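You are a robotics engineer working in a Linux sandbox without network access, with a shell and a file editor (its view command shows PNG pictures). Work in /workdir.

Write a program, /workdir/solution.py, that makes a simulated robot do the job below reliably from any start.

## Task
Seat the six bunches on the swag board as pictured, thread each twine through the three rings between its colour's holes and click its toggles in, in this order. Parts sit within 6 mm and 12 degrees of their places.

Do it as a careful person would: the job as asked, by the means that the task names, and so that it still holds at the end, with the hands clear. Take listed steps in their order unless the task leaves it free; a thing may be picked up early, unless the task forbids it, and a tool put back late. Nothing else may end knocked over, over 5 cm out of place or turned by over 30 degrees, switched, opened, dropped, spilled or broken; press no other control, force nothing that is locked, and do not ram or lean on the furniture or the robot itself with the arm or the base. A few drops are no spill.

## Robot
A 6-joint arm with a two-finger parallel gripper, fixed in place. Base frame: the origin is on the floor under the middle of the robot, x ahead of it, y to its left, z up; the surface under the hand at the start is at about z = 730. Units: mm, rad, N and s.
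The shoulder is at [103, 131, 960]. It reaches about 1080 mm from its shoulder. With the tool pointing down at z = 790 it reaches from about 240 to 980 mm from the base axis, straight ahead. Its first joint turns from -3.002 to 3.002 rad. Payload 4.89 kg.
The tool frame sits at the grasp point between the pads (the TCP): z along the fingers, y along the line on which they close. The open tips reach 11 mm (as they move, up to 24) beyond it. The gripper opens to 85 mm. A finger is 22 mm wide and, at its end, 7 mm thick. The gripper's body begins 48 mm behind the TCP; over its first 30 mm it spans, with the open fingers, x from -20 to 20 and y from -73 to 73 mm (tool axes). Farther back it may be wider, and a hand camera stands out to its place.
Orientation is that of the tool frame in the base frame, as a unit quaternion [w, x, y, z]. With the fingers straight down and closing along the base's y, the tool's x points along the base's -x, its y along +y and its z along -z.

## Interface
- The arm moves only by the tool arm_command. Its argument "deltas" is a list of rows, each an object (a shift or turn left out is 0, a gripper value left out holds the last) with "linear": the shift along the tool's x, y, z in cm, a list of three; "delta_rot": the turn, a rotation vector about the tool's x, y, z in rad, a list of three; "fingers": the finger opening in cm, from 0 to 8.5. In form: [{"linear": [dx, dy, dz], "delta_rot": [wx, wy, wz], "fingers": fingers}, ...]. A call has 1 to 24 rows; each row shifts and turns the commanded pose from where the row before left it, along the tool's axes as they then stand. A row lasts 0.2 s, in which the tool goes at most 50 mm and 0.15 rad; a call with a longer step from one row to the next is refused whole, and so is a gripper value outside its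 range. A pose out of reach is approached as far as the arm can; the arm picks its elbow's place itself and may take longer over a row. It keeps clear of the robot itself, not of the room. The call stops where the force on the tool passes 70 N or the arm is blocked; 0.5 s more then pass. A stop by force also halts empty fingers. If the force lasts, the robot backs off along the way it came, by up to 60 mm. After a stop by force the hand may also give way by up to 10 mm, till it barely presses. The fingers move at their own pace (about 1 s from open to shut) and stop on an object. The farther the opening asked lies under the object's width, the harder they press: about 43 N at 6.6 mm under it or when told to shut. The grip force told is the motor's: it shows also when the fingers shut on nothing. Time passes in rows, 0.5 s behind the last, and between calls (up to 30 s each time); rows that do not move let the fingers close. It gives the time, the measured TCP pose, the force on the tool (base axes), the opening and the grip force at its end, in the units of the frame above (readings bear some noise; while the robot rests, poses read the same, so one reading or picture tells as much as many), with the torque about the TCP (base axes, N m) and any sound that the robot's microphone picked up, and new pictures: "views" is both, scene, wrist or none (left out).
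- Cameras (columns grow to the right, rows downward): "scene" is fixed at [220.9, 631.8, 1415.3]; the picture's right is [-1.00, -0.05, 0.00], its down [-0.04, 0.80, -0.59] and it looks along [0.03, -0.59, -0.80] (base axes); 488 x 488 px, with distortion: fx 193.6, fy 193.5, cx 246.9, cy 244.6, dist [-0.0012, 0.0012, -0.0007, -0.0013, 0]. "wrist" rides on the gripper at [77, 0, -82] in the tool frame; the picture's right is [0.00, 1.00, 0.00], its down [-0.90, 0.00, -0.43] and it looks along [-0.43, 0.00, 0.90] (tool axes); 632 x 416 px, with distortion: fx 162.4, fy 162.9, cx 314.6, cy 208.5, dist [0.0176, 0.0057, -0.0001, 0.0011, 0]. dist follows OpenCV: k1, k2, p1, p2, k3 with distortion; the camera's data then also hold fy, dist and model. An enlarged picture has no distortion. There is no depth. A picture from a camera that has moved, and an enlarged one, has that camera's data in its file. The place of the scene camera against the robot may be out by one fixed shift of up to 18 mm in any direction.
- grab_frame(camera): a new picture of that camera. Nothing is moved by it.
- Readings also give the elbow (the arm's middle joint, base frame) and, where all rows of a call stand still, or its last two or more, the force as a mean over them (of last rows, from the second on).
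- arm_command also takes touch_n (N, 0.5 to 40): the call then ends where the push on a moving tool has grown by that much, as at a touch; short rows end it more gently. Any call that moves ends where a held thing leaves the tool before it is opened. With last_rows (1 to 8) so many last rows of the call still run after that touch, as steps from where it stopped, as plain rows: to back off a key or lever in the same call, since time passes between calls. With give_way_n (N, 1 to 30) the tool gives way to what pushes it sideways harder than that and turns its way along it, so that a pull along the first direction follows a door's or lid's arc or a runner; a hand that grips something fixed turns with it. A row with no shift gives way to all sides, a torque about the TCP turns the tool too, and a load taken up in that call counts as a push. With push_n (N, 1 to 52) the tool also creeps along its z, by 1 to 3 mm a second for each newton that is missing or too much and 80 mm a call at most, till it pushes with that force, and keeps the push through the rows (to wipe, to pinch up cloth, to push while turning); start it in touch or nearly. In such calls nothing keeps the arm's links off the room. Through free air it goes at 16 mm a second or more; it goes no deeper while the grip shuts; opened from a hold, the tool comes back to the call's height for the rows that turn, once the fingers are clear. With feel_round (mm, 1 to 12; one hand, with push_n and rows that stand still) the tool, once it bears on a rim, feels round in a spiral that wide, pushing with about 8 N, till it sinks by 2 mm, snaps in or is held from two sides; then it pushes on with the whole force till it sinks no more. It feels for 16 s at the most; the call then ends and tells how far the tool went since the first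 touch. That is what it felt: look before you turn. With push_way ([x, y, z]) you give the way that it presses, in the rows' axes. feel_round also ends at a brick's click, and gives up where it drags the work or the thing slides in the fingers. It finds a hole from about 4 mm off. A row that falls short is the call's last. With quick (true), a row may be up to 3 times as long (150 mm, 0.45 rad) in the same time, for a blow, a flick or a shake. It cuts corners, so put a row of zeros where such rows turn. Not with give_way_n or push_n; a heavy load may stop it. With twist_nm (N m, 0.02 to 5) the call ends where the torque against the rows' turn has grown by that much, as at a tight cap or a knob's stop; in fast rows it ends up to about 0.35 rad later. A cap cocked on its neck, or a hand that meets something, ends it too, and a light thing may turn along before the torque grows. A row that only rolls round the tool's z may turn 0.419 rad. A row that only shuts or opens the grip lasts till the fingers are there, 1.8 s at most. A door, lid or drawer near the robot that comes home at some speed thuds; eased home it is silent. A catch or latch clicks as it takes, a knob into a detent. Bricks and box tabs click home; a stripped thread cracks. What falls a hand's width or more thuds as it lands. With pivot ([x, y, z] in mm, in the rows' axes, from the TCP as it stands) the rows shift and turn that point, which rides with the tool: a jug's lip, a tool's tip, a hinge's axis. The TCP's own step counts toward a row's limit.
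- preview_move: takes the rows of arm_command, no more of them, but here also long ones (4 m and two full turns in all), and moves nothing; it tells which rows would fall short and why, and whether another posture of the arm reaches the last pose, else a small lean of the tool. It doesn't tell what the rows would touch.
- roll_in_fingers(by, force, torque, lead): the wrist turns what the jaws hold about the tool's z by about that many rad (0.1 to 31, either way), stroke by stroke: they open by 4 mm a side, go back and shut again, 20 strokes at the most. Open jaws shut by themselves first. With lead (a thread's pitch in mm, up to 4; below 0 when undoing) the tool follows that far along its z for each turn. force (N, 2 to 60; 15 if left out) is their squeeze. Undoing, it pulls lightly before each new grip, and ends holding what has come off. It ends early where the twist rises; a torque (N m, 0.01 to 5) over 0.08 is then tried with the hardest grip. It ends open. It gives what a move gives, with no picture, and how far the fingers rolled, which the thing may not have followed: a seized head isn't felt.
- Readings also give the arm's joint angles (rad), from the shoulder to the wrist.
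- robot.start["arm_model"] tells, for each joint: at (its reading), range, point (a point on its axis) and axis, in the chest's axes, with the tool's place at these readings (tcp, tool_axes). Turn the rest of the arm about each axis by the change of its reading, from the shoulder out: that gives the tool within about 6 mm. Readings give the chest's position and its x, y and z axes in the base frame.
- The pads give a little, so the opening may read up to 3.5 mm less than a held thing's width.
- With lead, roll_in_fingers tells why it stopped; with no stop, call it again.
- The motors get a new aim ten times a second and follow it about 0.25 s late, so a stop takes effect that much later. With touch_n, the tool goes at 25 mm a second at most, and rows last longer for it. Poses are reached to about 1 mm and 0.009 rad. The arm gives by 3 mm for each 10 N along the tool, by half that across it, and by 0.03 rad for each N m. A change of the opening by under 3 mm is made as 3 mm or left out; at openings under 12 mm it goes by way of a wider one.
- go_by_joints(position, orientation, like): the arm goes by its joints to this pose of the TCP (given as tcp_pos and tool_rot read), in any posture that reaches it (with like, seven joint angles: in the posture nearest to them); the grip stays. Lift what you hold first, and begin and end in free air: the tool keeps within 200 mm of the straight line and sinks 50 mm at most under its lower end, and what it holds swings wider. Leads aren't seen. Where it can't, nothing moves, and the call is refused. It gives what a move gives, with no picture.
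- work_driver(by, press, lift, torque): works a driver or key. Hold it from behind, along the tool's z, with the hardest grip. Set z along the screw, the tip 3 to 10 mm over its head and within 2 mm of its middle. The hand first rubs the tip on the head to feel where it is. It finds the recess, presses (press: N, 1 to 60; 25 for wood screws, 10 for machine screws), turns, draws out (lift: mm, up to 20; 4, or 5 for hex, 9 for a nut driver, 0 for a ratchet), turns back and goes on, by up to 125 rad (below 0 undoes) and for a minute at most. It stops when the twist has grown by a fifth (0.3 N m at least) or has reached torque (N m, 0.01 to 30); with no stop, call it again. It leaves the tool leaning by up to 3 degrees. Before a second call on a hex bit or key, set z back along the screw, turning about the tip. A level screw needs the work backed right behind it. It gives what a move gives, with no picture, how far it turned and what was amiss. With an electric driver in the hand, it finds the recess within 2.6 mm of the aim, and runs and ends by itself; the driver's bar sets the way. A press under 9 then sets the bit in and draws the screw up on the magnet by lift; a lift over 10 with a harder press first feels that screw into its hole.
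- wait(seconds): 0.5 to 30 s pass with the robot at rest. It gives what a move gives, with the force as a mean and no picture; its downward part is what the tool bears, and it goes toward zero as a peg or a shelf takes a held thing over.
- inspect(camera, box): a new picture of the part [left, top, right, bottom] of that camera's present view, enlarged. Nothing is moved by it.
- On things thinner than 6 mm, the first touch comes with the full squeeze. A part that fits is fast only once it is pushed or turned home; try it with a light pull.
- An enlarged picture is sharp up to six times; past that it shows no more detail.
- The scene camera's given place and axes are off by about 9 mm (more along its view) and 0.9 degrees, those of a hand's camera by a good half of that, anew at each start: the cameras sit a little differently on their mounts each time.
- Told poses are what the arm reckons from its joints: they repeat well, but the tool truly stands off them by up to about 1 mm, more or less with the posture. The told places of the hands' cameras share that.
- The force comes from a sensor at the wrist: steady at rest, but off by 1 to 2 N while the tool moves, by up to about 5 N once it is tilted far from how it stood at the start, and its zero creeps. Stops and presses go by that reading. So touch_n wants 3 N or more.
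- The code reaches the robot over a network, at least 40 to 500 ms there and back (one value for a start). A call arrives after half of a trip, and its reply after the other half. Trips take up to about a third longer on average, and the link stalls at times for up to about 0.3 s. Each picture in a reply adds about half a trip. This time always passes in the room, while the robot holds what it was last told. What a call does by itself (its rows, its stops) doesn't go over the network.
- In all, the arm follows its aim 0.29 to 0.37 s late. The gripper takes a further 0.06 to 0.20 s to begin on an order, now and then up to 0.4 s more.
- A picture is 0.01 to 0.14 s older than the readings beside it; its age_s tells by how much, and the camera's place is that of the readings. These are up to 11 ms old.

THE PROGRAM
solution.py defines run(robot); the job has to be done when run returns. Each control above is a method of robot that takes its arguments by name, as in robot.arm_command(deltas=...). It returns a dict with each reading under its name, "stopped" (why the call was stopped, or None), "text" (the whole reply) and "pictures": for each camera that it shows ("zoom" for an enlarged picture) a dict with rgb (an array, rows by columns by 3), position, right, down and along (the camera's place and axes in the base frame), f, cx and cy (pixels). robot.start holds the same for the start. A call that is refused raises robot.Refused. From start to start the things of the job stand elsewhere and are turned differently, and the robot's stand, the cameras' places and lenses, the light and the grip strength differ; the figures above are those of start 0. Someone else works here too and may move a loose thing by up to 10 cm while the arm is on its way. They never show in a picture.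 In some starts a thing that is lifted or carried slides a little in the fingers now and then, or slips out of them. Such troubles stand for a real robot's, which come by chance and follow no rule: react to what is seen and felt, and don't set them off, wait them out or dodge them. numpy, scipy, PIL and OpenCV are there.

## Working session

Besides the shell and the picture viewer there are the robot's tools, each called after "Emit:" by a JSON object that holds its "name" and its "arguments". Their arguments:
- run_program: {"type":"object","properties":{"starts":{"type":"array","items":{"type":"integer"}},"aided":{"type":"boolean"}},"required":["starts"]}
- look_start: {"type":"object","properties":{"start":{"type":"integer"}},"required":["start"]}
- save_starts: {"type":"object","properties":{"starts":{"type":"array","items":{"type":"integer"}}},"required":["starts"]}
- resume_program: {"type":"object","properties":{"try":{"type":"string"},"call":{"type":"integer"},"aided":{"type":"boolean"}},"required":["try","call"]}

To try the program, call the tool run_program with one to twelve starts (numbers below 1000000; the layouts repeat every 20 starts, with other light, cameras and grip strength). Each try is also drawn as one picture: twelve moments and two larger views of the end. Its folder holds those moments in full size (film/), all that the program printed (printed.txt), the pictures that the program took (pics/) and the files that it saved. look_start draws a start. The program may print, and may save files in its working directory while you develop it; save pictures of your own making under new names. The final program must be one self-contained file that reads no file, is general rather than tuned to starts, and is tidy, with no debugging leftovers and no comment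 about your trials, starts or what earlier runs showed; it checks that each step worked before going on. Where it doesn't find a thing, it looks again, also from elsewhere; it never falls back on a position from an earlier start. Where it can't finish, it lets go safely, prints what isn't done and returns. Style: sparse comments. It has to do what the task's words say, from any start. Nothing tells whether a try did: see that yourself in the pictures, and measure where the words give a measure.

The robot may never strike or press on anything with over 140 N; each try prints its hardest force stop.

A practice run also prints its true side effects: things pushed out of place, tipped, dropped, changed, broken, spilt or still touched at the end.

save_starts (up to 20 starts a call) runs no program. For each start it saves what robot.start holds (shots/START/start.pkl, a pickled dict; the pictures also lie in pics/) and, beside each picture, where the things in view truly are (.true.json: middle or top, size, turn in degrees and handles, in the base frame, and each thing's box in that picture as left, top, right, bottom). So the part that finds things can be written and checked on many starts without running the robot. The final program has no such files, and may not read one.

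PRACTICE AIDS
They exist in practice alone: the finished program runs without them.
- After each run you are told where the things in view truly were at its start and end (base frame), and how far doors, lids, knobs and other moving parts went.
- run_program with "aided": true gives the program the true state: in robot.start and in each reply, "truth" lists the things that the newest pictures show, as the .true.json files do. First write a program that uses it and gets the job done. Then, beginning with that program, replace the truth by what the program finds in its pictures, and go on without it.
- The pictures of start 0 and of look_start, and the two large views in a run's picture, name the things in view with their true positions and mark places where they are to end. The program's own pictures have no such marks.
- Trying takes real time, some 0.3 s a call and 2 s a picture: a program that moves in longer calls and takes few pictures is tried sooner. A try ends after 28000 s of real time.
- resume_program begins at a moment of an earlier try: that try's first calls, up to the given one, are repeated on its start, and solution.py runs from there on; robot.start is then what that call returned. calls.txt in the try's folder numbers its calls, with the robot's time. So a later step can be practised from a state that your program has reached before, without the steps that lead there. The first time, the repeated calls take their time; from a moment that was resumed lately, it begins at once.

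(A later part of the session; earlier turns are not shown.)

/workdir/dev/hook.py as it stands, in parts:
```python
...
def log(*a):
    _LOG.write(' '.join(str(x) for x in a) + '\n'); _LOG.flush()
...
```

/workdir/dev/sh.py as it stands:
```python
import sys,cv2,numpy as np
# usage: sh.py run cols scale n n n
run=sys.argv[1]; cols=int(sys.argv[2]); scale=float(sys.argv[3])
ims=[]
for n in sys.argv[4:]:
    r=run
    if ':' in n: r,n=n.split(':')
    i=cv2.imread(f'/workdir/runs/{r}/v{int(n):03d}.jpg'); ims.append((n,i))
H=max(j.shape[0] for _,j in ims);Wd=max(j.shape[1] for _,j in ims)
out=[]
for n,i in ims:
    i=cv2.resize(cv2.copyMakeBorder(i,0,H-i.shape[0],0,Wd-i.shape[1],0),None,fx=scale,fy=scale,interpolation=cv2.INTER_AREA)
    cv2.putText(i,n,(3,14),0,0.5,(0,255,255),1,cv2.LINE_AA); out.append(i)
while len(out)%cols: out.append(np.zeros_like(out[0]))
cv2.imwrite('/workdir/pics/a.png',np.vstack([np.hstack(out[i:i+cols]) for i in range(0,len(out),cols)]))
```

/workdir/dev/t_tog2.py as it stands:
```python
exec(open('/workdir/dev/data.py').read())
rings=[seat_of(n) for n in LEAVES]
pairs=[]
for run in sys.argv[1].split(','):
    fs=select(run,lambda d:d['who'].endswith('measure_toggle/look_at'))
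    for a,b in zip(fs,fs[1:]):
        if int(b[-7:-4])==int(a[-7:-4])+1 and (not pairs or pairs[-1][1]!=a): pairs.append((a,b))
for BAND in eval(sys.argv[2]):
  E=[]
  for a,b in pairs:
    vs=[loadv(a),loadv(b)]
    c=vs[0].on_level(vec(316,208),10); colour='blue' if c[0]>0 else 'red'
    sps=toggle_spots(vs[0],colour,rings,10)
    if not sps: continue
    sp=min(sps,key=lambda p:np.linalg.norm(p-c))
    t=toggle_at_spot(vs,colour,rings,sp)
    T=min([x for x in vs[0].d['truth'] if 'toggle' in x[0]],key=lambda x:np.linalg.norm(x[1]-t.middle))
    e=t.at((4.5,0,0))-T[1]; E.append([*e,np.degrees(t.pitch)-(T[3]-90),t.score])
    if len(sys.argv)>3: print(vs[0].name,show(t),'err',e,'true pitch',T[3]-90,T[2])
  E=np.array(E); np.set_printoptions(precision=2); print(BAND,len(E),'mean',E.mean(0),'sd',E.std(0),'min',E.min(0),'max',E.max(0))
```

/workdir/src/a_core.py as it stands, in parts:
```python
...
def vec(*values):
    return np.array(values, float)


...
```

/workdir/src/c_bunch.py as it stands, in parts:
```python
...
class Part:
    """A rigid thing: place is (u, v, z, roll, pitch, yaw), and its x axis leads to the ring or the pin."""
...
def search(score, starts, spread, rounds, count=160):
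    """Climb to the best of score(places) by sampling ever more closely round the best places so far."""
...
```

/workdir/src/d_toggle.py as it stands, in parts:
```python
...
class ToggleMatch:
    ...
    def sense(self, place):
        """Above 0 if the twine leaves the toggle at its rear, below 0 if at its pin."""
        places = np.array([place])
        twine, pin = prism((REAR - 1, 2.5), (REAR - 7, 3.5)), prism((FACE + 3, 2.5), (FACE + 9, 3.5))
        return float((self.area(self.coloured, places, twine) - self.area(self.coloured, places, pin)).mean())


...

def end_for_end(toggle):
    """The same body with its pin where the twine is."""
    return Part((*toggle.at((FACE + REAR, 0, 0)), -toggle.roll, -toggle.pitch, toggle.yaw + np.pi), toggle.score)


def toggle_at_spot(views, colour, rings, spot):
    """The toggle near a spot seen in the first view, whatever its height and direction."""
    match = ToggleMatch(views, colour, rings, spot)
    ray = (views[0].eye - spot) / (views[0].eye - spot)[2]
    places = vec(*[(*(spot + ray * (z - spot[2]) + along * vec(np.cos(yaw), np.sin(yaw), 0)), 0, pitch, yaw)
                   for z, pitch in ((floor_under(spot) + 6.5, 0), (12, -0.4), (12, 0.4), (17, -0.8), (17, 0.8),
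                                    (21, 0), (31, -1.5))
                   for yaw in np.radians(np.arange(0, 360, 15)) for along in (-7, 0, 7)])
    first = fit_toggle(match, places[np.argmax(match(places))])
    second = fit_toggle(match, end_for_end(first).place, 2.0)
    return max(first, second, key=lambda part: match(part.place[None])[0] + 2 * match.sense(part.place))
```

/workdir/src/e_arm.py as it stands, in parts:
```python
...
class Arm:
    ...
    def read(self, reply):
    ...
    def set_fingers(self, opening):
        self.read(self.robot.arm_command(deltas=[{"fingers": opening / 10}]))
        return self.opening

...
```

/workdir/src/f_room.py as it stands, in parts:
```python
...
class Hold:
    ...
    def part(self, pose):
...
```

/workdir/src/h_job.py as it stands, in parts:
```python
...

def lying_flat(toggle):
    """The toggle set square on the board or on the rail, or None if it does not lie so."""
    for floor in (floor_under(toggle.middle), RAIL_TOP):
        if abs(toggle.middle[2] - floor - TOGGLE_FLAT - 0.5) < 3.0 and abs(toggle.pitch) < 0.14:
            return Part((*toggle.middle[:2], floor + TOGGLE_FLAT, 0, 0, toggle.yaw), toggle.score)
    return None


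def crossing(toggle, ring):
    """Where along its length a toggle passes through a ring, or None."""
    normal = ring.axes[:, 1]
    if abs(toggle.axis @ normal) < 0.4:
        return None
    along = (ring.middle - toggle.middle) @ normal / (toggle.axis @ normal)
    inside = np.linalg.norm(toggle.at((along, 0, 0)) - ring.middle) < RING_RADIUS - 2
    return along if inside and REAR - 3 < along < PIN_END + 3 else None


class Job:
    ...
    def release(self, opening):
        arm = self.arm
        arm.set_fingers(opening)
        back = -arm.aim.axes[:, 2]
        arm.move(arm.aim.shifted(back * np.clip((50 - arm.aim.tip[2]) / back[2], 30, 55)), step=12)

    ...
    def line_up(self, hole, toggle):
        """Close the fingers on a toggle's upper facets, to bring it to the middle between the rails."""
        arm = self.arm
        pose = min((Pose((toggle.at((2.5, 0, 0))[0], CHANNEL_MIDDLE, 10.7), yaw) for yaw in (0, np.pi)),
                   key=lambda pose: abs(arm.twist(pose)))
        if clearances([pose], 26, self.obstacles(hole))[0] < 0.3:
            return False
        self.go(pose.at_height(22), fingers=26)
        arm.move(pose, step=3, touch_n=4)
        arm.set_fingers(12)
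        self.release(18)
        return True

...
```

View /workdir/pics/a.png

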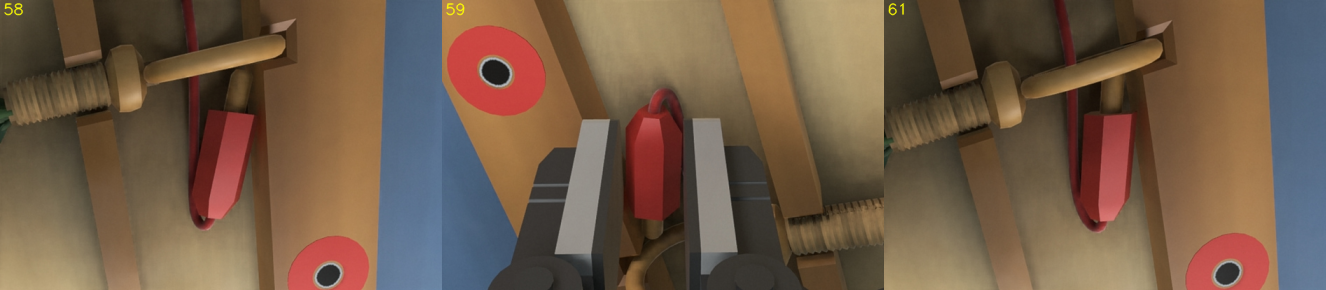

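```bash
cd /workdir && python3 - <<'E'
s=open('src/h_job.py').read()
a=s.index("def lying_flat("); b=s.index("def crossing(")
flat=s[a:b]; s=s[:a]+s[b:]
s=s.replace("arm.set_fingers(12)\n        self.release(18)","arm.set_fingers(9.5)\n        self.release(18)")
open('src/h_job.py','w').write(s)
s=open('src/d_toggle.py').read()
s=s.replace("def end_for_end(",flat+"def end_for_end(")
s=s.replace("""    return max(first, second, key=lambda part: match(part.place[None])[0] + 2 * match.sense(part.place))
""","""    toggle = max(first, second, key=lambda part: match(part.place[None])[0] + 2 * match.sense(part.place))
    if flat := lying_flat(toggle):
        return Part(search(match, flat.place, vec(1, 1, 0, 0, 0, 0.05), 6, 60)[0], toggle.score)
    return toggle
""")
open('src/d_toggle.py','w').write(s)
E
python3 dev/t_tog2.py 021_start3 "[0.1]" v | cut -c1-110; python3 dev/t_tog2.py 016_start3,016_start0,016_start1 "[0.1]"
```

```text
021_start3/v001 [-49.5 126.8   6.5] r0 p0.0 y14.3 s0.93 err [-0.7 -1.   0.8] true pitch 0 105
021_start3/v003 [-48.6 119.    6.5] r0 p0.0 y13.2 s0.87 err [-0.8 -0.9  0.8] true pitch 0 103
021_start3/v005 [-48.3 119.    6.5] r0 p0.0 y12.5 s0.92 err [-0.5 -0.9  0.8] true pitch 0 103
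021_start3/v007 [-48.7 119.5   6.5] r0 p0.0 y8.0 s0.92 err [-0.8 -0.7  0.8] true pitch 0 99
021_start3/v010 [-51.9 155.7  22.5] r0 p0.0 y51.5 s0.99 err [-0.7 -1.7  0.8] true pitch 0 142
021_start3/v013 [-48.1 112.6   6.5] r0 p0.0 y10.2 s0.94 err [-1.3 -1.5  0.8] true pitch 0 101
021_start3/v015 [-49.6 120.1   6.5] r0 p0.0 y10.5 s0.95 err [-0.7 -1.   0.8] true pitch 0 101
021_start3/v017 [-49.5 120.1   6.5] r0 p0.0 y9.9 s0.92 err [-0.6 -1.   0.8] true pitch 0 100
021_start3/v019 [-49.5 119.9   6.5] r0 p0.0 y9.8 s0.92 err [-0.7 -1.2  0.8] true pitch 0 100
021_start3/v022 [-50.5 154.2  22.5] r0 p0.0 y0.7 s0.99 err [-0.5 -0.6  0.8] true pitch 0 91
021_start3/v025 [-53.8 124.9   6.5] r0 p0.0 y22.9 s0.94 err [-1.3 -1.3  0.8] true pitch 0 113
021_start3/v027 [-51.8 116.6   6.5] r0 p0.0 y21.6 s0.91 err [-1.2 -0.6  0.8] true pitch 0 111
021_start3/v029 [-54.3 124.    6.5] r0 p0.0 y20.6 s0.96 err [-0.6 -1.3  0.8] true pitch 0 111
021_start3/v031 [-52.8 115.6   6.5] r0 p0.0 y19.6 s0.91 err [-1.1 -0.8  0.8] true pitch 0 110
021_start3/v034 [-50.7 155.2  22.5] r0 p0.0 y54.9 s0.98 err [-0.7 -1.   0.8] true pitch 0 145
021_start3/v037 [-50.8 121.3   6.5] r0 p0.0 y41.4 s0.95 err [-1.  -1.6  0.8] true pitch 0 132
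021_start3/v039 [-52.8 114.9   6.5] r0 p0.0 y35.7 s0.96 err [-0.7 -1.4  0.8] true pitch 0 126
021_start3/v041 [-50.7 121.8   6.5] r0 p0.0 y28.0 s0.94 err [-1.3 -1.   0.8] true pitch 0 118
021_start3/v043 [-49.2 119.4   6.5] r0 p0.0 y7.3 s0.92 err [-1.3 -1.   0.8] true pitch 0 97
021_start3/v046 [-50.4 155.3  22.5] r0 p0.0 y55.3 s0.98 err [-0.4 -0.9  0.8] true pitch 0 145
021_start3/v049 [-64.6 129.2   6.5] r0 p0.0 y175.6 s0.97 err [ 0.3 -2.3  0.8] true pitch 0 -96
021_start3/v051 [-63.2 131.    6.5] r0 p0.0 y173.1 s0.98 err [ 0.8 -1.3  0.8] true pitch 0 -97
021_start3/v053 [-63.4 130.9   6.5] r0 p0.0 y173.1 s0.96 err [ 0.6 -1.5  0.8] true pitch 0 -96
021_start3/v055 [-64.6 130.7   6.5] r0 p0.0 y168.5 s0.95 err [ 0.4 -2.2 -0.2] true pitch 0 -103
021_start3/v057 [-66.5 130.3   6.5] r0 p0.0 y163.5 s0.95 err [-0.4 -1.3 -0.2] true pitch 0 -108
021_start3/v060 [-67.9 129.9   6.5] r0 p0.0 y166.7 s0.96 err [ 0.2 -1.  -1.2] true pitch 3 -105
021_start3/v063 [-68.3 128.9   6.5] r0 p0.0 y168.2 s1.00 err [-0.2 -1.1 -1.2] true pitch 1 -102
0.1 27 mean [-0.57 -1.19  0.58 -0.15  0.95] sd [0.56 0.42 0.57 0.59 0.03] min [-1.28 -2.33 -1.2  -3.    0.87] 
0.1 29 mean [-0.54 -0.3   0.75  0.25  0.97] sd [0.68 0.71 0.74 1.52 0.03] min [-1.73 -1.43 -0.87 -2.03  0.87] max [0.84 1.07 4.08 7.61 0.99]
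```

```bash
cd /workdir && cat > dev/sm <<'E'
#!/bin/bash
# sm RUNNO : one-line summary per start
for d in /workdir/runs/$1_start*; do f=$d/log.txt
echo "$(basename $d): $(grep -E '^(DONE|FAILED|CRASH)' $f) | seats $(grep -c '>> .* place_bunch' $f) feed $(grep -c '>> .* feed' $f) draw $(grep -c '>> .* draw' $f) fetch $(grep -c '>> .* fetch' $f) tow $(grep -c '>> .* tow' $f) roll $(grep -c '>> .* roll_over' $f) line $(grep -c '>> .* line_up' $f) ins $(grep -c '>> .* insert' $f) press $(grep -c '>> .* press_home' $f) snap $(grep -c 'snap' $f) miss $(grep -c 'take = None' $f) lost $(grep -c -E 'STOP.*(left|slip|lost)' $f) short $(grep -c 'STOP None' $f) cannot $(grep -c CANNOT $f) $(grep -o 'cpu [0-9]*' $f)"
done
E
chmod +x dev/sm; dev/mk
```

```text
(no output)
```

Emit:
{"name": "run_program", "arguments": {"starts": [0,1,3,18,4,5], "aided": true}}

```text
start 0: the program ran to its end; ended at 892 s after 551 calls; force stops 0; side effects: none; picture: runs/022_start0/film.png
truly, at the start (base frame, mm): ringed willow bunch middle [539.0, -366.0, 759.0], turned 45.0 degrees; ringed bud bunch middle [688.0, -218.0, 759.0], turned 45.0 degrees; ringed berry bunch middle [391.0, -515.0, 759.0], turned 45.0 degrees; ringed fern bunch middle [762.0, -143.0, 759.0], turned 45.0 degrees; ringed heather bunch middle [465.0, -440.0, 759.0], turned 45.0 degrees; ringed eucalyptus bunch middle [614.0, -292.0, 759.0], turned 45.0 degrees; red twine middle [251.0, -520.0, 743.0]; blue twine middle [767.0, -3.0, 743.0]; blue toggle middle [881.0, -86.0, 747.0], turned 45.0 degrees; blue toggle middle [850.0, -117.0, 747.0], turned 45.0 degrees; swag board middle [509.0, -262.0, 743.0], turned 45.0 degrees
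truly, at the end (base frame, mm): ringed willow bunch middle [261.0, -403.0, 759.0], turned 45.0 degrees; ringed bud bunch middle [324.0, -339.0, 759.0], turned 45.0 degrees; ringed berry bunch middle [388.0, -275.0, 759.0], turned 44.0 degrees; ringed fern bunch middle [523.0, -141.0, 759.0], turned 45.0 degrees; ringed heather bunch middle [587.0, -78.0, 759.0], turned 45.0 degrees; ringed eucalyptus bunch middle [650.0, -14.0, 759.0], turned 45.0 degrees; red twine middle [257.0, -328.0, 754.0]; red toggle middle [377.0, -169.0, 767.0], turned -129.0 degrees; blue twine middle [576.0, -15.0, 756.0]; blue toggle middle [641.0, 95.0, 766.0], turned -105.0 degrees; blue toggle middle [416.0, -129.0, 767.0], turned -45.0 degrees; swag board middle [509.0, -262.0, 743.0], turned 45.0 degrees; swag leaflet middle [809.0, -485.0, 863.0], turned -146.0 degrees

start 1: the program ran to its end; ended at 838 s after 571 calls; force stops 0; side effects: none; picture: runs/022_start1/film.png
truly, at the start (base frame, mm): ringed willow bunch middle [610.0, -508.0, 759.0], turned 45.0 degrees; ringed bud bunch middle [759.0, -359.0, 759.0], turned 45.0 degrees; ringed berry bunch middle [462.0, -656.0, 759.0], turned 45.0 degrees; ringed fern bunch middle [833.0, -285.0, 759.0], turned 45.0 degrees; ringed heather bunch middle [536.0, -582.0, 759.0], turned 45.0 degrees; ringed eucalyptus bunch middle [684.0, -433.0, 759.0], turned 45.0 degrees; red twine middle [322.0, -661.0, 743.0]; red toggle middle [404.0, -775.0, 747.0], turned 45.0 degrees; red toggle middle [435.0, -744.0, 747.0], turned 45.0 degrees; blue twine middle [838.0, -145.0, 743.0]; blue toggle middle [951.0, -227.0, 747.0], turned 45.0 degrees; blue toggle middle [920.0, -258.0, 747.0], turned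 45.0 degrees
truly, at the end (base frame, mm): ringed willow bunch middle [332.0, -544.0, 759.0], turned 45.0 degrees; ringed bud bunch middle [397.0, -482.0, 759.0], turned 45.0 degrees; ringed berry bunch middle [459.0, -417.0, 759.0], turned 45.0 degrees; ringed fern bunch middle [594.0, -282.0, 759.0], turned 45.0 degrees; ringed heather bunch middle [657.0, -218.0, 759.0], turned 46.0 degrees; ringed eucalyptus bunch middle [720.0, -155.0, 759.0], turned 45.0 degrees; red twine middle [331.0, -471.0, 756.0]; red toggle middle [448.0, -311.0, 769.0], turned 106.0 degrees; blue twine middle [648.0, -155.0, 756.0]; blue toggle middle [711.0, -47.0, 767.0], turned -105.0 degrees; blue toggle middle [487.0, -272.0, 767.0], turned -15.0 degrees; swag board middle [580.0, -404.0, 743.0], turned 45.0 degrees; swag leaflet middle [948.0, -596.0, 863.0], turned -129.0 degrees

start 3: the program ran to its end; ended at 756 s after 543 calls; force stops 0; side effects: none; picture: runs/022_start3/film.png
truly, at the start (base frame, mm): ringed willow bunch middle [590.0, -78.0, 759.0], turned 90.0 degrees; ringed bud bunch middle [590.0, 132.0, 759.0], turned 90.0 degrees; ringed berry bunch middle [590.0, -288.0, 759.0], turned 90.0 degrees; ringed fern bunch middle [590.0, 238.0, 759.0], turned 90.0 degrees; ringed heather bunch middle [590.0, -182.0, 759.0], turned 90.0 degrees; ringed eucalyptus bunch middle [590.0, 28.0, 759.0], turned 90.0 degrees; red twine middle [495.0, -390.0, 743.0]; red toggle middle [633.0, -412.0, 747.0], turned 90.0 degrees; red toggle middle [633.0, -368.0, 747.0], turned 90.0 degrees; blue twine middle [495.0, 340.0, 743.0]; blue toggle middle [633.0, 362.0, 747.0], turned 90.0 degrees; blue toggle middle [633.0, 318.0, 747.0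], turned 90.0 degrees; swag board middle [495.0, -25.0, 743.0], turned 90.0 degrees
truly, at the end (base frame, mm): ringed willow bunch middle [419.0, -301.0, 759.0], turned 90.0 degrees; ringed bud bunch middle [420.0, -211.0, 759.0], turned 90.0 degrees; ringed berry bunch middle [419.0, -121.0, 759.0], turned 90.0 degrees; ringed fern bunch middle [419.0, 69.0, 759.0], turned 90.0 degrees; ringed heather bunch middle [419.0, 159.0, 759.0], turned 90.0 degrees; ringed eucalyptus bunch middle [420.0, 249.0, 759.0], turned 90.0 degrees; red twine middle [367.0, -251.0, 754.0]; red toggle middle [336.0, -370.0, 767.0], turned -91.0 degrees; red toggle middle [336.0, -53.0, 767.0], turned -145.0 degrees; blue twine middle [367.0, 201.0, 754.0]; blue toggle middle [336.0, 320.0, 767.0], turned -88.0 degrees; blue toggle middle [336.0, 3.0, 767.0], turned -60.0 degrees; swag board middle [495.0, -25.0, 743.0], turned 90.0 degrees

start 18: the program ran to its end; ended at 840 s after 537 calls; force stops 0; side effects: none; picture: runs/022_start18/film.png
truly, at the start (base frame, mm): ringed willow bunch middle [539.0, -437.0, 759.0], turned 45.0 degrees; ringed bud bunch middle [688.0, -288.0, 759.0], turned 45.0 degrees; ringed berry bunch middle [391.0, -585.0, 759.0], turned 45.0 degrees; ringed fern bunch middle [823.0, -248.0, 759.0], turned -135.0 degrees; ringed heather bunch middle [465.0, -511.0, 759.0], turned 45.0 degrees; ringed eucalyptus bunch middle [614.0, -363.0, 759.0], turned 45.0 degrees; red twine middle [251.0, -590.0, 743.0]; red toggle middle [333.0, -704.0, 747.0], turned 45.0 degrees; red toggle middle [364.0, -673.0, 747.0], turned 45.0 degrees; blue twine middle [767.0, -74.0, 743.0]; blue toggle middle [881.0, -157.0, 747.0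], turned 45.0 degrees; blue toggle middle [850.0, -188.0, 747.0], turned 45.0 degrees
truly, at the end (base frame, mm): ringed willow bunch middle [261.0, -474.0, 759.0], turned 45.0 degrees; ringed bud bunch middle [325.0, -411.0, 759.0], turned 45.0 degrees; ringed berry bunch middle [388.0, -346.0, 759.0], turned 45.0 degrees; ringed fern bunch middle [521.0, -211.0, 759.0], turned 44.0 degrees; ringed heather bunch middle [586.0, -149.0, 759.0], turned 45.0 degrees; ringed eucalyptus bunch middle [651.0, -85.0, 759.0], turned 45.0 degrees; red twine middle [261.0, -399.0, 756.0]; red toggle middle [153.0, -464.0, 767.0], turned 173.0 degrees; red toggle middle [377.0, -240.0, 767.0], turned 111.0 degrees; blue twine middle [576.0, -85.0, 756.0]; blue toggle middle [641.0, 24.0, 767.0], turned -105.0 degrees; blue toggle middle [417.0, -200.0, 767.0], turned -20.0 degrees; swag board middle [509.0, -332.0, 743.0], turned 45.0 degrees

start 4: the program ran to its end; ended at 1037 s after 582 calls; force stops 0; side effects: none; picture: runs/022_start4/film.png
truly, at the start (base frame, mm): ringed willow bunch middle [610.0, -437.0, 759.0], turned 45.0 degrees; ringed bud bunch middle [759.0, -288.0, 759.0], turned 45.0 degrees; ringed berry bunch middle [462.0, -585.0, 759.0], turned 45.0 degrees; ringed fern bunch middle [833.0, -214.0, 759.0], turned 45.0 degrees; ringed heather bunch middle [536.0, -511.0, 759.0], turned 45.0 degrees; ringed eucalyptus bunch middle [684.0, -362.0, 759.0], turned 45.0 degrees; red twine middle [322.0, -590.0, 743.0]; red toggle middle [404.0, -704.0, 747.0], turned 45.0 degrees; red toggle middle [435.0, -673.0, 747.0], turned 45.0 degrees; blue twine middle [838.0, -74.0, 743.0]; blue toggle middle [951.0, -156.0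, 747.0], turned 45.0 degrees; blue toggle middle [920.0, -187.0, 747.0], turned 45.0 degrees; swag board middle [580.0, -332.0, 743.0], turned 45.0 degrees
truly, at the end (base frame, mm): ringed willow bunch middle [333.0, -474.0, 759.0], turned 45.0 degrees; ringed bud bunch middle [396.0, -410.0, 759.0], turned 45.0 degrees; ringed berry bunch middle [459.0, -347.0, 759.0], turned 45.0 degrees; ringed fern bunch middle [593.0, -212.0, 759.0], turned 45.0 degrees; ringed heather bunch middle [657.0, -148.0, 759.0], turned 45.0 degrees; ringed eucalyptus bunch middle [721.0, -85.0, 759.0], turned 45.0 degrees; red twine middle [334.0, -400.0, 756.0]; red toggle middle [224.0, -464.0, 767.0], turned -163.0 degrees; red toggle middle [448.0, -240.0, 767.0], turned -160.0 degrees; blue twine middle [647.0, -87.0, 756.0]; blue toggle middle [711.0, 24.0, 767.0], turned -135.0 degrees; blue toggle middle [487.0, -200.0, 767.0], turned -80.0 degrees; swag board middle [580.0, -332.0, 743.0], turned 45.0 degrees

start 5: the program ran to its end; ended at 863 s after 508 calls; force stops 0; side effects: none; picture: runs/022_start5/film.png
truly, at the start (base frame, mm): ringed willow bunch middle [504.0, -472.0, 759.0], turned 45.0 degrees; ringed bud bunch middle [653.0, -323.0, 759.0], turned 45.0 degrees; ringed berry bunch middle [356.0, -620.0, 759.0], turned 45.0 degrees; ringed fern bunch middle [727.0, -249.0, 759.0], turned 45.0 degrees; ringed heather bunch middle [430.0, -546.0, 759.0], turned 45.0 degrees; ringed eucalyptus bunch middle [578.0, -398.0, 759.0], turned 45.0 degrees; red twine middle [216.0, -626.0, 743.0]; red toggle middle [298.0, -739.0, 747.0], turned 45.0 degrees; red toggle middle [329.0, -708.0, 747.0], turned 45.0 degrees;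 blue twine middle [732.0, -109.0, 743.0]; blue toggle middle [845.0, -192.0, 747.0], turned 45.0 degrees; blue toggle middle [814.0, -223.0, 747.0], turned 45.0 degrees; swag board middle [474.0, -368.0, 743.0], turned 45.0 degrees
truly, at the end (base frame, mm): ringed willow bunch middle [225.0, -507.0, 759.0], turned 46.0 degrees; ringed bud bunch middle [291.0, -445.0, 759.0], turned 45.0 degrees; ringed berry bunch middle [354.0, -381.0, 759.0], turned 45.0 degrees; ringed fern bunch middle [489.0, -247.0, 759.0], turned 45.0 degrees; ringed heather bunch middle [551.0, -183.0, 759.0], turned 46.0 degrees; ringed eucalyptus bunch middle [615.0, -120.0, 759.0], turned 45.0 degrees; red twine middle [227.0, -434.0, 756.0]; red toggle middle [118.0, -499.0, 767.0], turned 174.0 degrees; red toggle middle [342.0, -275.0, 767.0], turned 170.0 degrees; blue twine middle [541.0, -122.0, 756.0]; blue toggle middle [605.0, -11.0, 767.0], turned -133.0 degrees; blue toggle middle [381.0, -235.0, 767.0], turned -81.0 degrees; swag board middle [474.0, -368.0, 743.0], turned 45.0 degrees
```

```bash
cd /workdir; dev/sm 022
```

```text
022_start0: DONE | seats 6 feed 6 draw 7 fetch 1 tow 1 roll 0 line 0 ins 4 press 2 snap 4 miss 1 lost 0 short 1 cannot 7 cpu 35
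022_start1: DONE | seats 8 feed 6 draw 6 fetch 1 tow 0 roll 0 line 0 ins 4 press 3 snap 3 miss 0 lost 0 short 2 cannot 0 cpu 35
022_start18: DONE | seats 7 feed 6 draw 6 fetch 0 tow 0 roll 0 line 0 ins 4 press 0 snap 4 miss 0 lost 1 short 0 cannot 4 cpu 36
022_start3: DONE | seats 6 feed 7 draw 6 fetch 3 tow 0 roll 0 line 0 ins 4 press 0 snap 4 miss 3 lost 0 short 2 cannot 2 cpu 38
022_start4: DONE | seats 12 feed 6 draw 6 fetch 0 tow 0 roll 0 line 0 ins 4 press 0 snap 4 miss 0 lost 0 short 0 cannot 2 cpu 35
022_start5: DONE | seats 7 feed 6 draw 6 fetch 0 tow 0 roll 0 line 0 ins 4 press 0 snap 4 miss 0 lost 0 short 0 cannot 4 cpu 32
```

```bash
cd /workdir && dev/lg 022_start1 | sed -n '/plug 0/,$p' | grep -v -E "measure_bunch|>> .* seat |END|FRAME" | cut -c1-140; echo; dev/lg 022_start0 | sed -n '/plug 0/,$p' | grep -v -E "measure_bunch|>> .* seat |END|FRAME|CANNOT"| cut -c1-140
```

```text
>> #376 plug 0
<< #380 measure_toggle = [-386.7 -128.3 6.5] r0 p0.0 y-87.5 s0.97 | red toggle err [ 0.6 -0.5 0.7] 3 90
<< #385 take = Hold([-5.9 0. -0.5],52)
>> #386 insert 0 Hold([-5.9 0. -0.5],52)
#390 move [-345.3 162.2 11.1] [ 90. -38. 0.] err [-1.1 -0.4 18.9] F [ 0.3 -0.8 1.4] o 13.2 STOP row 12: the force on the tool changed by as 
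 SOUND ['heard: snap']
#391 move [-346.4 161.8 8. ] [ 90. -38. 1.] err [-0.2 -0.5 15.1] F [-0.1 -1.6 3. ] o 13.2 STOP row 13: the force on the tool changed by as m
<< #391 insert = True
<< #397 lift_in_hole = 0.81
>> #397 plug 1
<< #401 measure_toggle = [-56.6 153.6 22.5] r0 p0.0 y35.8 s0.98 | red toggle err [ 0.4 -1.6 0.7] 126 90
<< #406 take = Hold([-4.9 0. -0.9],52)
>> #407 insert 1 Hold([-4.9 0. -0.9],52)
#410 move [-25.1 156.4 11.4] [-25. -38. -0.] err [ 0.2 -0.2 19.7] F [ 0.1 -1.4 0. ] o 14.8 STOP row 10: the force on the tool changed by as 
#411 move [-24.8 156.2 9.2] [-25. -38. -0.] err [-0.3 -0. 13.6] F [-0.5 -1.3 1.2] o 14.8 STOP row 13: the force on the tool changed by as mu
<< #411 insert = True
<< #417 lift_in_hole = 1.90
>> #417 plug 3
<< #421 measure_toggle = [ 386.6 -133.5 6.5] r0 p0.0 y-88.9 s0.96 | blue toggle err [ 0.2 -0.3 0.7] 2 90
<< #426 take = Hold([-5.3 0. -0.9],52)
>> #427 insert 3 Hold([-5.3 0. -0.9],52)
#431 move [345.3 162. 10.9] [ 90. -38. 0.] err [ 0.4 0.2 26.3] F [ 0.1 -1.6 2.6] o 14.8 STOP row 7: touch 615.2
#433 move [344.5 160.2 9.5] [ 90. -39. 0.] err [-0.1 -0.7 13.5] F [ 0.6 -2. 3.2] o 13.2 STOP row 15: the force on the tool changed by as muc
<< #433 insert = True
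<< #439 lift_in_hole = 6.69
>> #439 press_home 3
 SOUND ['heard: snap']
#445 move [345. 158. 34.6] [510. 0. 0.] err [ 0.2 -0.3 5.7] F [-1.8 1.3 13.4] o 11.2 STOP None 643.4
<< #450 lift_in_hole = -0.08
>> #450 plug 2
<< #454 measure_toggle = [ 63.6 150.9 22.5] r0 p0.0 y154.3 s0.95 | blue toggle err [ 1.2 -0.7 0.7] -116 90
>> #454 fetch 2 [ 63.6 150.9 22.5] r0 p0.0 y154.3 s0.95 51.00 0.20
<< #455 best_grip = [Pose([ 70.8 147.4 20. ],[154.3 0. 0. ]), body, 20.00]
<< #459 take = Hold([8.4 0. 0.1],0)
>> #460 lay 2 Hold([8.4 0. 0.1],0) 51.00
<< #472 measure_toggle = [ 52.6 158. 22.5] r0 p0.0 y124.4 s0.98 | blue toggle err [ 0.9 -1.1 0.7] -145 90
<< #477 take = Hold([-4.9 0. -1.1],52)
>> #478 insert 2 Hold([-4.9 0. -1.1],52)
#481 move [ 24.6 158.1 11.2] [180. -38. -0.] err [-0.1 0.1 22.1] F [-0.1 -1.1 1.1] o 14.8 STOP row 9: touch 690.0
#483 move [ 27.6 157.4 6.4] [-179. -38. -1.] err [ 0.4 0.6 16.8] F [0.1 3.5 5.1] o 13.2 STOP row 10: the force on the tool changed by as muc
<< #483 insert = True
<< #489 lift_in_hole = 5.52
>> #489 press_home 2
#495 move [ 28. 158. 34.6] [525. 0. 0.] err [ 0.3 -1.1 12.4] F [-0.8 0.6 5.3] o 9.2 STOP row 20: the force on the tool changed by as much as
<< #500 lift_in_hole = 4.91
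>> #500 press_home 2
 SOUND ['heard: snap']
#506 move [ 28. 158. 34.6] [0. 0. 0.] err [-0.5 -0.2 5.5] F [-0.2 3.3 16.6] o 11.2 STOP None 752.8
<< #511 lift_in_hole = -0.23
>> #515 place_bunch teal [-276.9 125.7 13.2] r0 p5.5 y87.4 s0.52
<< #519 take = Hold([ 0.4 -0. 2.2],-6)
>> #549 plug 0
<< #553 lift_in_hole = 0.46
>> #553 plug 1
<< #557 lift_in_hole = 1.83
>> #557 plug 2
<< #561 lift_in_hole = -0.03
>> #561 plug 3
<< #565 lift_in_hole = -0.13
DONE

>> #376 plug 0
<< #380 measure_toggle = [-383.8 -117.9 6.5] r0 p0.0 y-103.6 s0.94 | red toggle err [-0.6 1.2 0.8] -13 90
<< #385 take = Hold([-4.8 -0. -1.2],52)
>> #386 insert 0 Hold([-4.8 -0. -1.2],52)
#396 move [-341.9 158.9 11.4] [ 15. -38. 0.] err [-0.1 -0.6 21.3] F [-1. 0.6 0.9] o 14.9 STOP row 10: the force on the tool changed by as mu
 SOUND ['heard: snap']
#397 move [-342. 158.3 10.6] [ 15. -38. 0.] err [-0.6 -0.5 16.7] F [-0.1 0.8 0.8] o 14.9 STOP row 11: the force on the tool changed by as mu
<< #397 insert = True
<< #403 lift_in_hole = -0.10
>> #403 plug 1
<< #407 measure_toggle = [-62.5 155. 22.5] r0 p0.0 y31.4 s0.99 | red toggle err [-0.7 0.5 0.8] -58 90
<< #412 take = Hold([-4.9 0. -0.1],52)
>> #413 insert 1 Hold([-4.9 0. -0.1],52)
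#416 move [-24.5 156.3 11.9] [-25. -38. 0.] err [-0.2 -0.4 19.9] F [-0.7 0.6 0. ] o 14.9 STOP row 10: the force on the tool changed by as mu
 SOUND ['heard: snap']
#417 move [-24.7 155.8 9.8] [-25. -38. 0.] err [ 0.3 -0.4 17. ] F [-1.4 0.1 0.3] o 14.9 STOP row 10: the force on the tool changed by as muc
<< #417 insert = True
<< #423 lift_in_hole = -0.19
>> #423 plug 3
<< #427 measure_toggle = [ 387.2 -134. 6.5] r0 p0.0 y-88.0 s0.99 | blue toggle err [0.2 0.4 0.8] 2 90
<< #432 take = Hold([-6. 0. -0.2],52)
>> #433 insert 3 Hold([-6. 0. -0.2],52)
#437 move [345.1 162.5 11. ] [ 90. -38. 0.] err [ 0.1 -0.1 22.5] F [2.8 0.5 0.9] o 14.9 STOP row 8: touch 694.9
#439 move [344.5 158.6 7.8] [ 92. -38. -1.] err [ 0.3 -1. 20.4] F [2.5 1.2 0.3] o 12.7 STOP row 10: the force on the tool changed by as much
<< #439 insert = True
<< #445 lift_in_hole = 6.33
>> #445 press_home 3
#451 move [345. 158. 34.6] [495. 0. 0.] err [ 0.4 -1.9 16.3] F [-0.9 -0.5 3.4] o 9.6 STOP row 18: the force on the tool changed by as much a
<< #456 lift_in_hole = 6.70
>> #456 press_home 3
 SOUND ['heard: snap']
#462 move [345. 158. 34.6] [510. 0. 0.] err [ 0.3 -0.9 5.9] F [-0.6 1.3 14.1] o 11.3 STOP None 756.4
<< #467 lift_in_hole = -0.36
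>> #467 plug 2
<< #471 measure_toggle = [ 58.9 151.2 22.5] r0 p0.0 y163.5 s0.97 | blue toggle err [0. 0.4 0.8] -106 90
>> #471 fetch 2 [ 58.9 151.2 22.5] r0 p0.0 y163.5 s0.97 51.00 0.20
<< #472 best_grip = [Pose([ 66.6 148.9 20. ],[163.5 0. 0. ]), body, 20.00]
<< #476 take = Hold([ 8. -0. -3.],0)
>> #477 lay 2 Hold([ 8. -0. -3.],0) 51.00
<< #489 measure_toggle = [ 50.9 157.1 22.5] r0 p0.0 y124.0 s0.98 | blue toggle err [ 0.2 -0.4 0.8] -145 90
<< #494 take = Hold([-5.6 -0. -0.5],52)
>> #495 insert 2 Hold([-5.6 -0. -0.5],52)
#498 move [ 23.9 158.2 11.3] [-180. -38. -0.] err [-0.1 -0.9 19.9] F [ 0.2 -1.1 1.7] o 14.9 STOP row 10: the force on the tool changed by as
 SOUND ['heard: snap']
#499 move [ 23.8 157.3 9.2] [-180. -38. -0.] err [ 0.1 -0.2 16.8] F [ 0.1 -1.3 3.1] o 14.9 STOP row 10: the force on the tool changed by as 
<< #499 insert = True
<< #505 lift_in_hole = -0.58
>> #529 plug 0
<< #533 lift_in_hole = -0.06
>> #533 plug 1
<< #537 lift_in_hole = -0.28
>> #537 plug 2
<< #541 lift_in_hole = -0.57
>> #541 plug 3
<< #545 lift_in_hole = -0.30
DONE
```

```bash
cd /workdir && grep -h "lift_in_hole =" runs/022_start{3,4,5,18}/log.txt | cut -d= -f2 | tr '\n' ' '; echo; dev/lg 022_start4 'seat |place_bunch|measure_bunch|FRAME' | cut -c1-125 | awk '/place_bunch/{n++} {print}' | grep -B1 -A1 place_bunch | grep -v -E "^--|place_bunch" | head -30;  dev/lg 022_start4 FRAME
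```

```text
 0.27  -0.07  -0.20  -0.43  0.54  0.16  -0.45  -0.03  0.28  0.04  -0.05  -0.36  0.23  -0.21  -0.21  0.01  0.49  -0.24  -0.20  -0.76  0.50  -0.34  -0.80  -0.06  0.09  -0.12  0.24  -0.32  0.17  -0.16  -0.50  -0.36 
<< #25 measure_bunch = [-52.3 -42.8 17.9] r-0 p-0.1 y90.1 s0.79 | willow err [-0.4 1.3 0.5] 0 0
#37 look v015 work/seat_all/g/seat/g/measure_bunch/look_at
<< #45 measure_bunch = [157.6 -42.9 17.9] r-0 p-0.3 y90.2 s0.78 | bud err [-1.2 1.2 0.7] 0 0
#57 look v021 work/seat_all/g/seat/g/measure_bunch/look_at
<< #65 measure_bunch = [-262.2 -42.9 18. ] r-0 p-0.5 y89.9 s0.75 | berry err [-1.2 1.3 1.1] 0 0
#77 look v027 work/seat_all/g/seat/g/measure_bunch/look_at
<< #85 measure_bunch = [262.8 -42.7 17.8] r-0 p0.0 y90.3 s0.77 | fern err [-0.4 1.3 0.3] 0 0
#97 look v033 work/seat_all/g/seat/g/measure_bunch/look_at
<< #105 measure_bunch = [-157.4 -42.9 17.8] r-0 p-0.5 y90.2 s0.78 | heather err [-0.7 1.2 0.8] 0 0
#117 look v039 work/seat_all/g/seat/g/measure_bunch/look_at
<< #125 measure_bunch = [ 52.7 -42.8 17.9] r-0 p-0.1 y90.2 s0.78 | eucalyptus err [-0.6 0.5 0.5] 0 0
#137 look v045 work/seat_all/g/seat/g/measure_bunch/look_at
<< #342 measure_bunch = [-277.9 126.1 16.3] r-9 p11.3 y84.8 s0.53 | willow err [ -7.2 0.4 -11.3] 0 0
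#354 look v092 work/g/seat/g/measure_bunch/look_at
<< #356 measure_bunch = [-275.3 126.2 18. ] r2 p11.0 y85.6 s0.56 | willow err [-5.2 1.8 -9.3] 0 0
#368 look v095 work/g/seat/g/measure_bunch/look_at
<< #370 measure_bunch = [-277.2 124.6 15.5] r-8 p9.8 y84.6 s0.54 | willow err [ -8.1 -0. -10.8] 0 0
#382 look v098 work/g/seat/g/measure_bunch/look_at
<< #384 measure_bunch = [-274.7 127. 18.3] r1 p7.6 y86.4 s0.54 | willow err [-3.2 1.3 -6. ] -1 0
#396 look v101 work/g/seat/g/measure_bunch/look_at
<< #398 measure_bunch = [-275.3 125.9 18.4] r1 p7.1 y87.9 s0.57 | willow err [-2.6 1.5 -5.5] 0 0
#410 look v104 work/g/seat/g/measure_bunch/look_at
<< #412 measure_bunch = [-276.1 125.9 17.6] r3 p10.3 y86.4 s0.57 | willow err [-4.7 2. -9.1] 0 0
#424 look v107 work/g/seat/g/measure_bunch/look_at
FRAME [578.86, -332.53, 741.55] 44.98652631257968 [0.6846, 3.9433, 14.0644, -0.0067, 0.0113, 0.001] cpu 35.059747292000004
```

```bash
cd /workdir && dev/lg 022_start0 '.' | sed -n '/#433 insert 3/,/#467 lift/p' | cut -c1-135; n=$(grep -E "^#(443|445|447|449) look" runs/022_start0/log.txt | grep -o "v[0-9][0-9][0-9]" | tr -d v | sed 's/^0*//');  m=$(grep -E "^#(340|342) look" runs/022_start4/log.txt | grep -o "v[0-9][0-9][0-9]" | tr -d v | sed 's/^0*/022_start4:/'); python3 dev/sh.py 022_start0 3 0.7 $n $m
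```

```text
>> #433 insert 3 Hold([-6. 0. -0.2],52)
#436 move [345. 162.6 41.1] [ 90. -38. 0.] err [ 0.2 -0.3 -0.1] F [1.9 0.2 0.4] o 14.9 692.4
#437 move [345.1 162.5 11. ] [ 90. -38. 0.] err [ 0.1 -0.1 22.5] F [2.8 0.5 0.9] o 14.9 STOP row 8: touch 694.9
#439 move [344.5 158.6 7.8] [ 92. -38. -1.] err [ 0.3 -1. 20.4] F [2.5 1.2 0.3] o 12.7 STOP row 10: the force on the tool changed by as
<< #439 insert = True
#440 fingers 22 21.6 0.1 F [ 2.3 -0.1 0.3]
#441 move [343.8 176.8 51.2] [ 91. -40. -1.] err [-0.2 -0.6 0.3] F [1.8 0.1 0. ] o 21.6 718.0
#442 move [460. 97.8 66. ] [90. 0. 0.] err [-0.3 0.3 -0.2] F [-0.4 0.1 -0.5] o 25.7 720.4
#443 look v117 work/g/plug/g/lift_in_hole/look_at
#444 move [230. 97.8 66. ] [90. 0. 0.] err [ 0.6 -0.7 -0.7] F [-0.4 -0.7 -0.8] o 25.7 723.1
#445 look v118 work/g/plug/g/lift_in_hole/look_at
<< #445 lift_in_hole = 6.33
>> #445 press_home 3
#446 move [445. 96.6 73.7] [90. 0. 0.] err [0.6 0.6 0.1] F [-0.1 -0.3 0. ] o 25.7 726.0
#447 look v119 work/g/plug/g/press_home/look_at
#448 move [245. 96.6 73.7] [90. 0. 0.] err [-0.2 -0.6 -0.1] F [ 0.3 -0.3 -0.1] o 25.7 728.7
#449 look v120 work/g/plug/g/press_home/look_at
#450 move [345. 158. 72.6] [495. 0. 0.] err [ 0.3 -0.2 -0.6] F [-0.5 -0.9 -0.4] o 9.6 731.5
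#451 move [345. 158. 34.6] [495. 0. 0.] err [ 0.4 -1.9 16.3] F [-0.9 -0.5 3.4] o 9.6 STOP row 18: the force on the tool changed by as m
#452 move [345. 158. 72.6] [495. 0. 0.] err [-0.2 1.9 -1.1] F [-0.6 -0.3 -0.7] o 15.6 737.6
#453 move [460. 97.8 66. ] [90. 0. 0.] err [ 0.3 0.5 -1. ] F [-0.4 -0.4 -0.2] o 25.7 739.9
#454 look v121 work/g/plug/g/lift_in_hole/look_at
#455 move [230. 97.8 66. ] [90. 0. 0.] err [-1.2 0.3 0.1] F [-0.1 -0.1 -0.1] o 25.7 742.6
#456 look v122 work/g/plug/g/lift_in_hole/look_at
<< #456 lift_in_hole = 6.70
>> #456 press_home 3
#457 move [445. 96.6 73.7] [90. 0. 0.] err [-0.4 0.8 -0.6] F [-1.1 0.1 -0.3] o 25.7 745.4
#458 look v123 work/g/plug/g/press_home/look_at
#459 move [245. 96.6 73.7] [90. 0. 0.] err [-0.4 -0.5 -0.5] F [-0.6 -0.1 -0.1] o 25.7 747.8
#460 look v124 work/g/plug/g/press_home/look_at
#461 move [345. 158. 72.6] [510. 0. 0.] err [-0.3 0.2 0.1] F [-1.2 -0.6 -0.2] o 9.1 751.0
 SOUND ['heard: snap']
#462 move [345. 158. 34.6] [510. 0. 0.] err [ 0.3 -0.9 5.9] F [-0.6 1.3 14.1] o 11.3 STOP None 756.4
#463 move [345. 158. 72.6] [510. 0. 0.] err [-0.3 -0.4 0.3] F [-0.5 0.1 -0.4] o 16.1 758.5
#464 move [460. 97.8 66. ] [90. 0. 0.] err [-0.6 -0.1 0.5] F [-0.7 -0.4 -0.3] o 25.9 761.1
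#465 look v125 work/g/plug/g/lift_in_hole/look_at
#466 move [230. 97.8 66. ] [90. 0. 0.] err [-0.3 0. 0.1] F [-0.4 -0.2 -0.4] o 25.9 763.8
#467 look v126 work/g/plug/g/lift_in_hole/look_at
<< #467 lift_in_hole = -0.36
```

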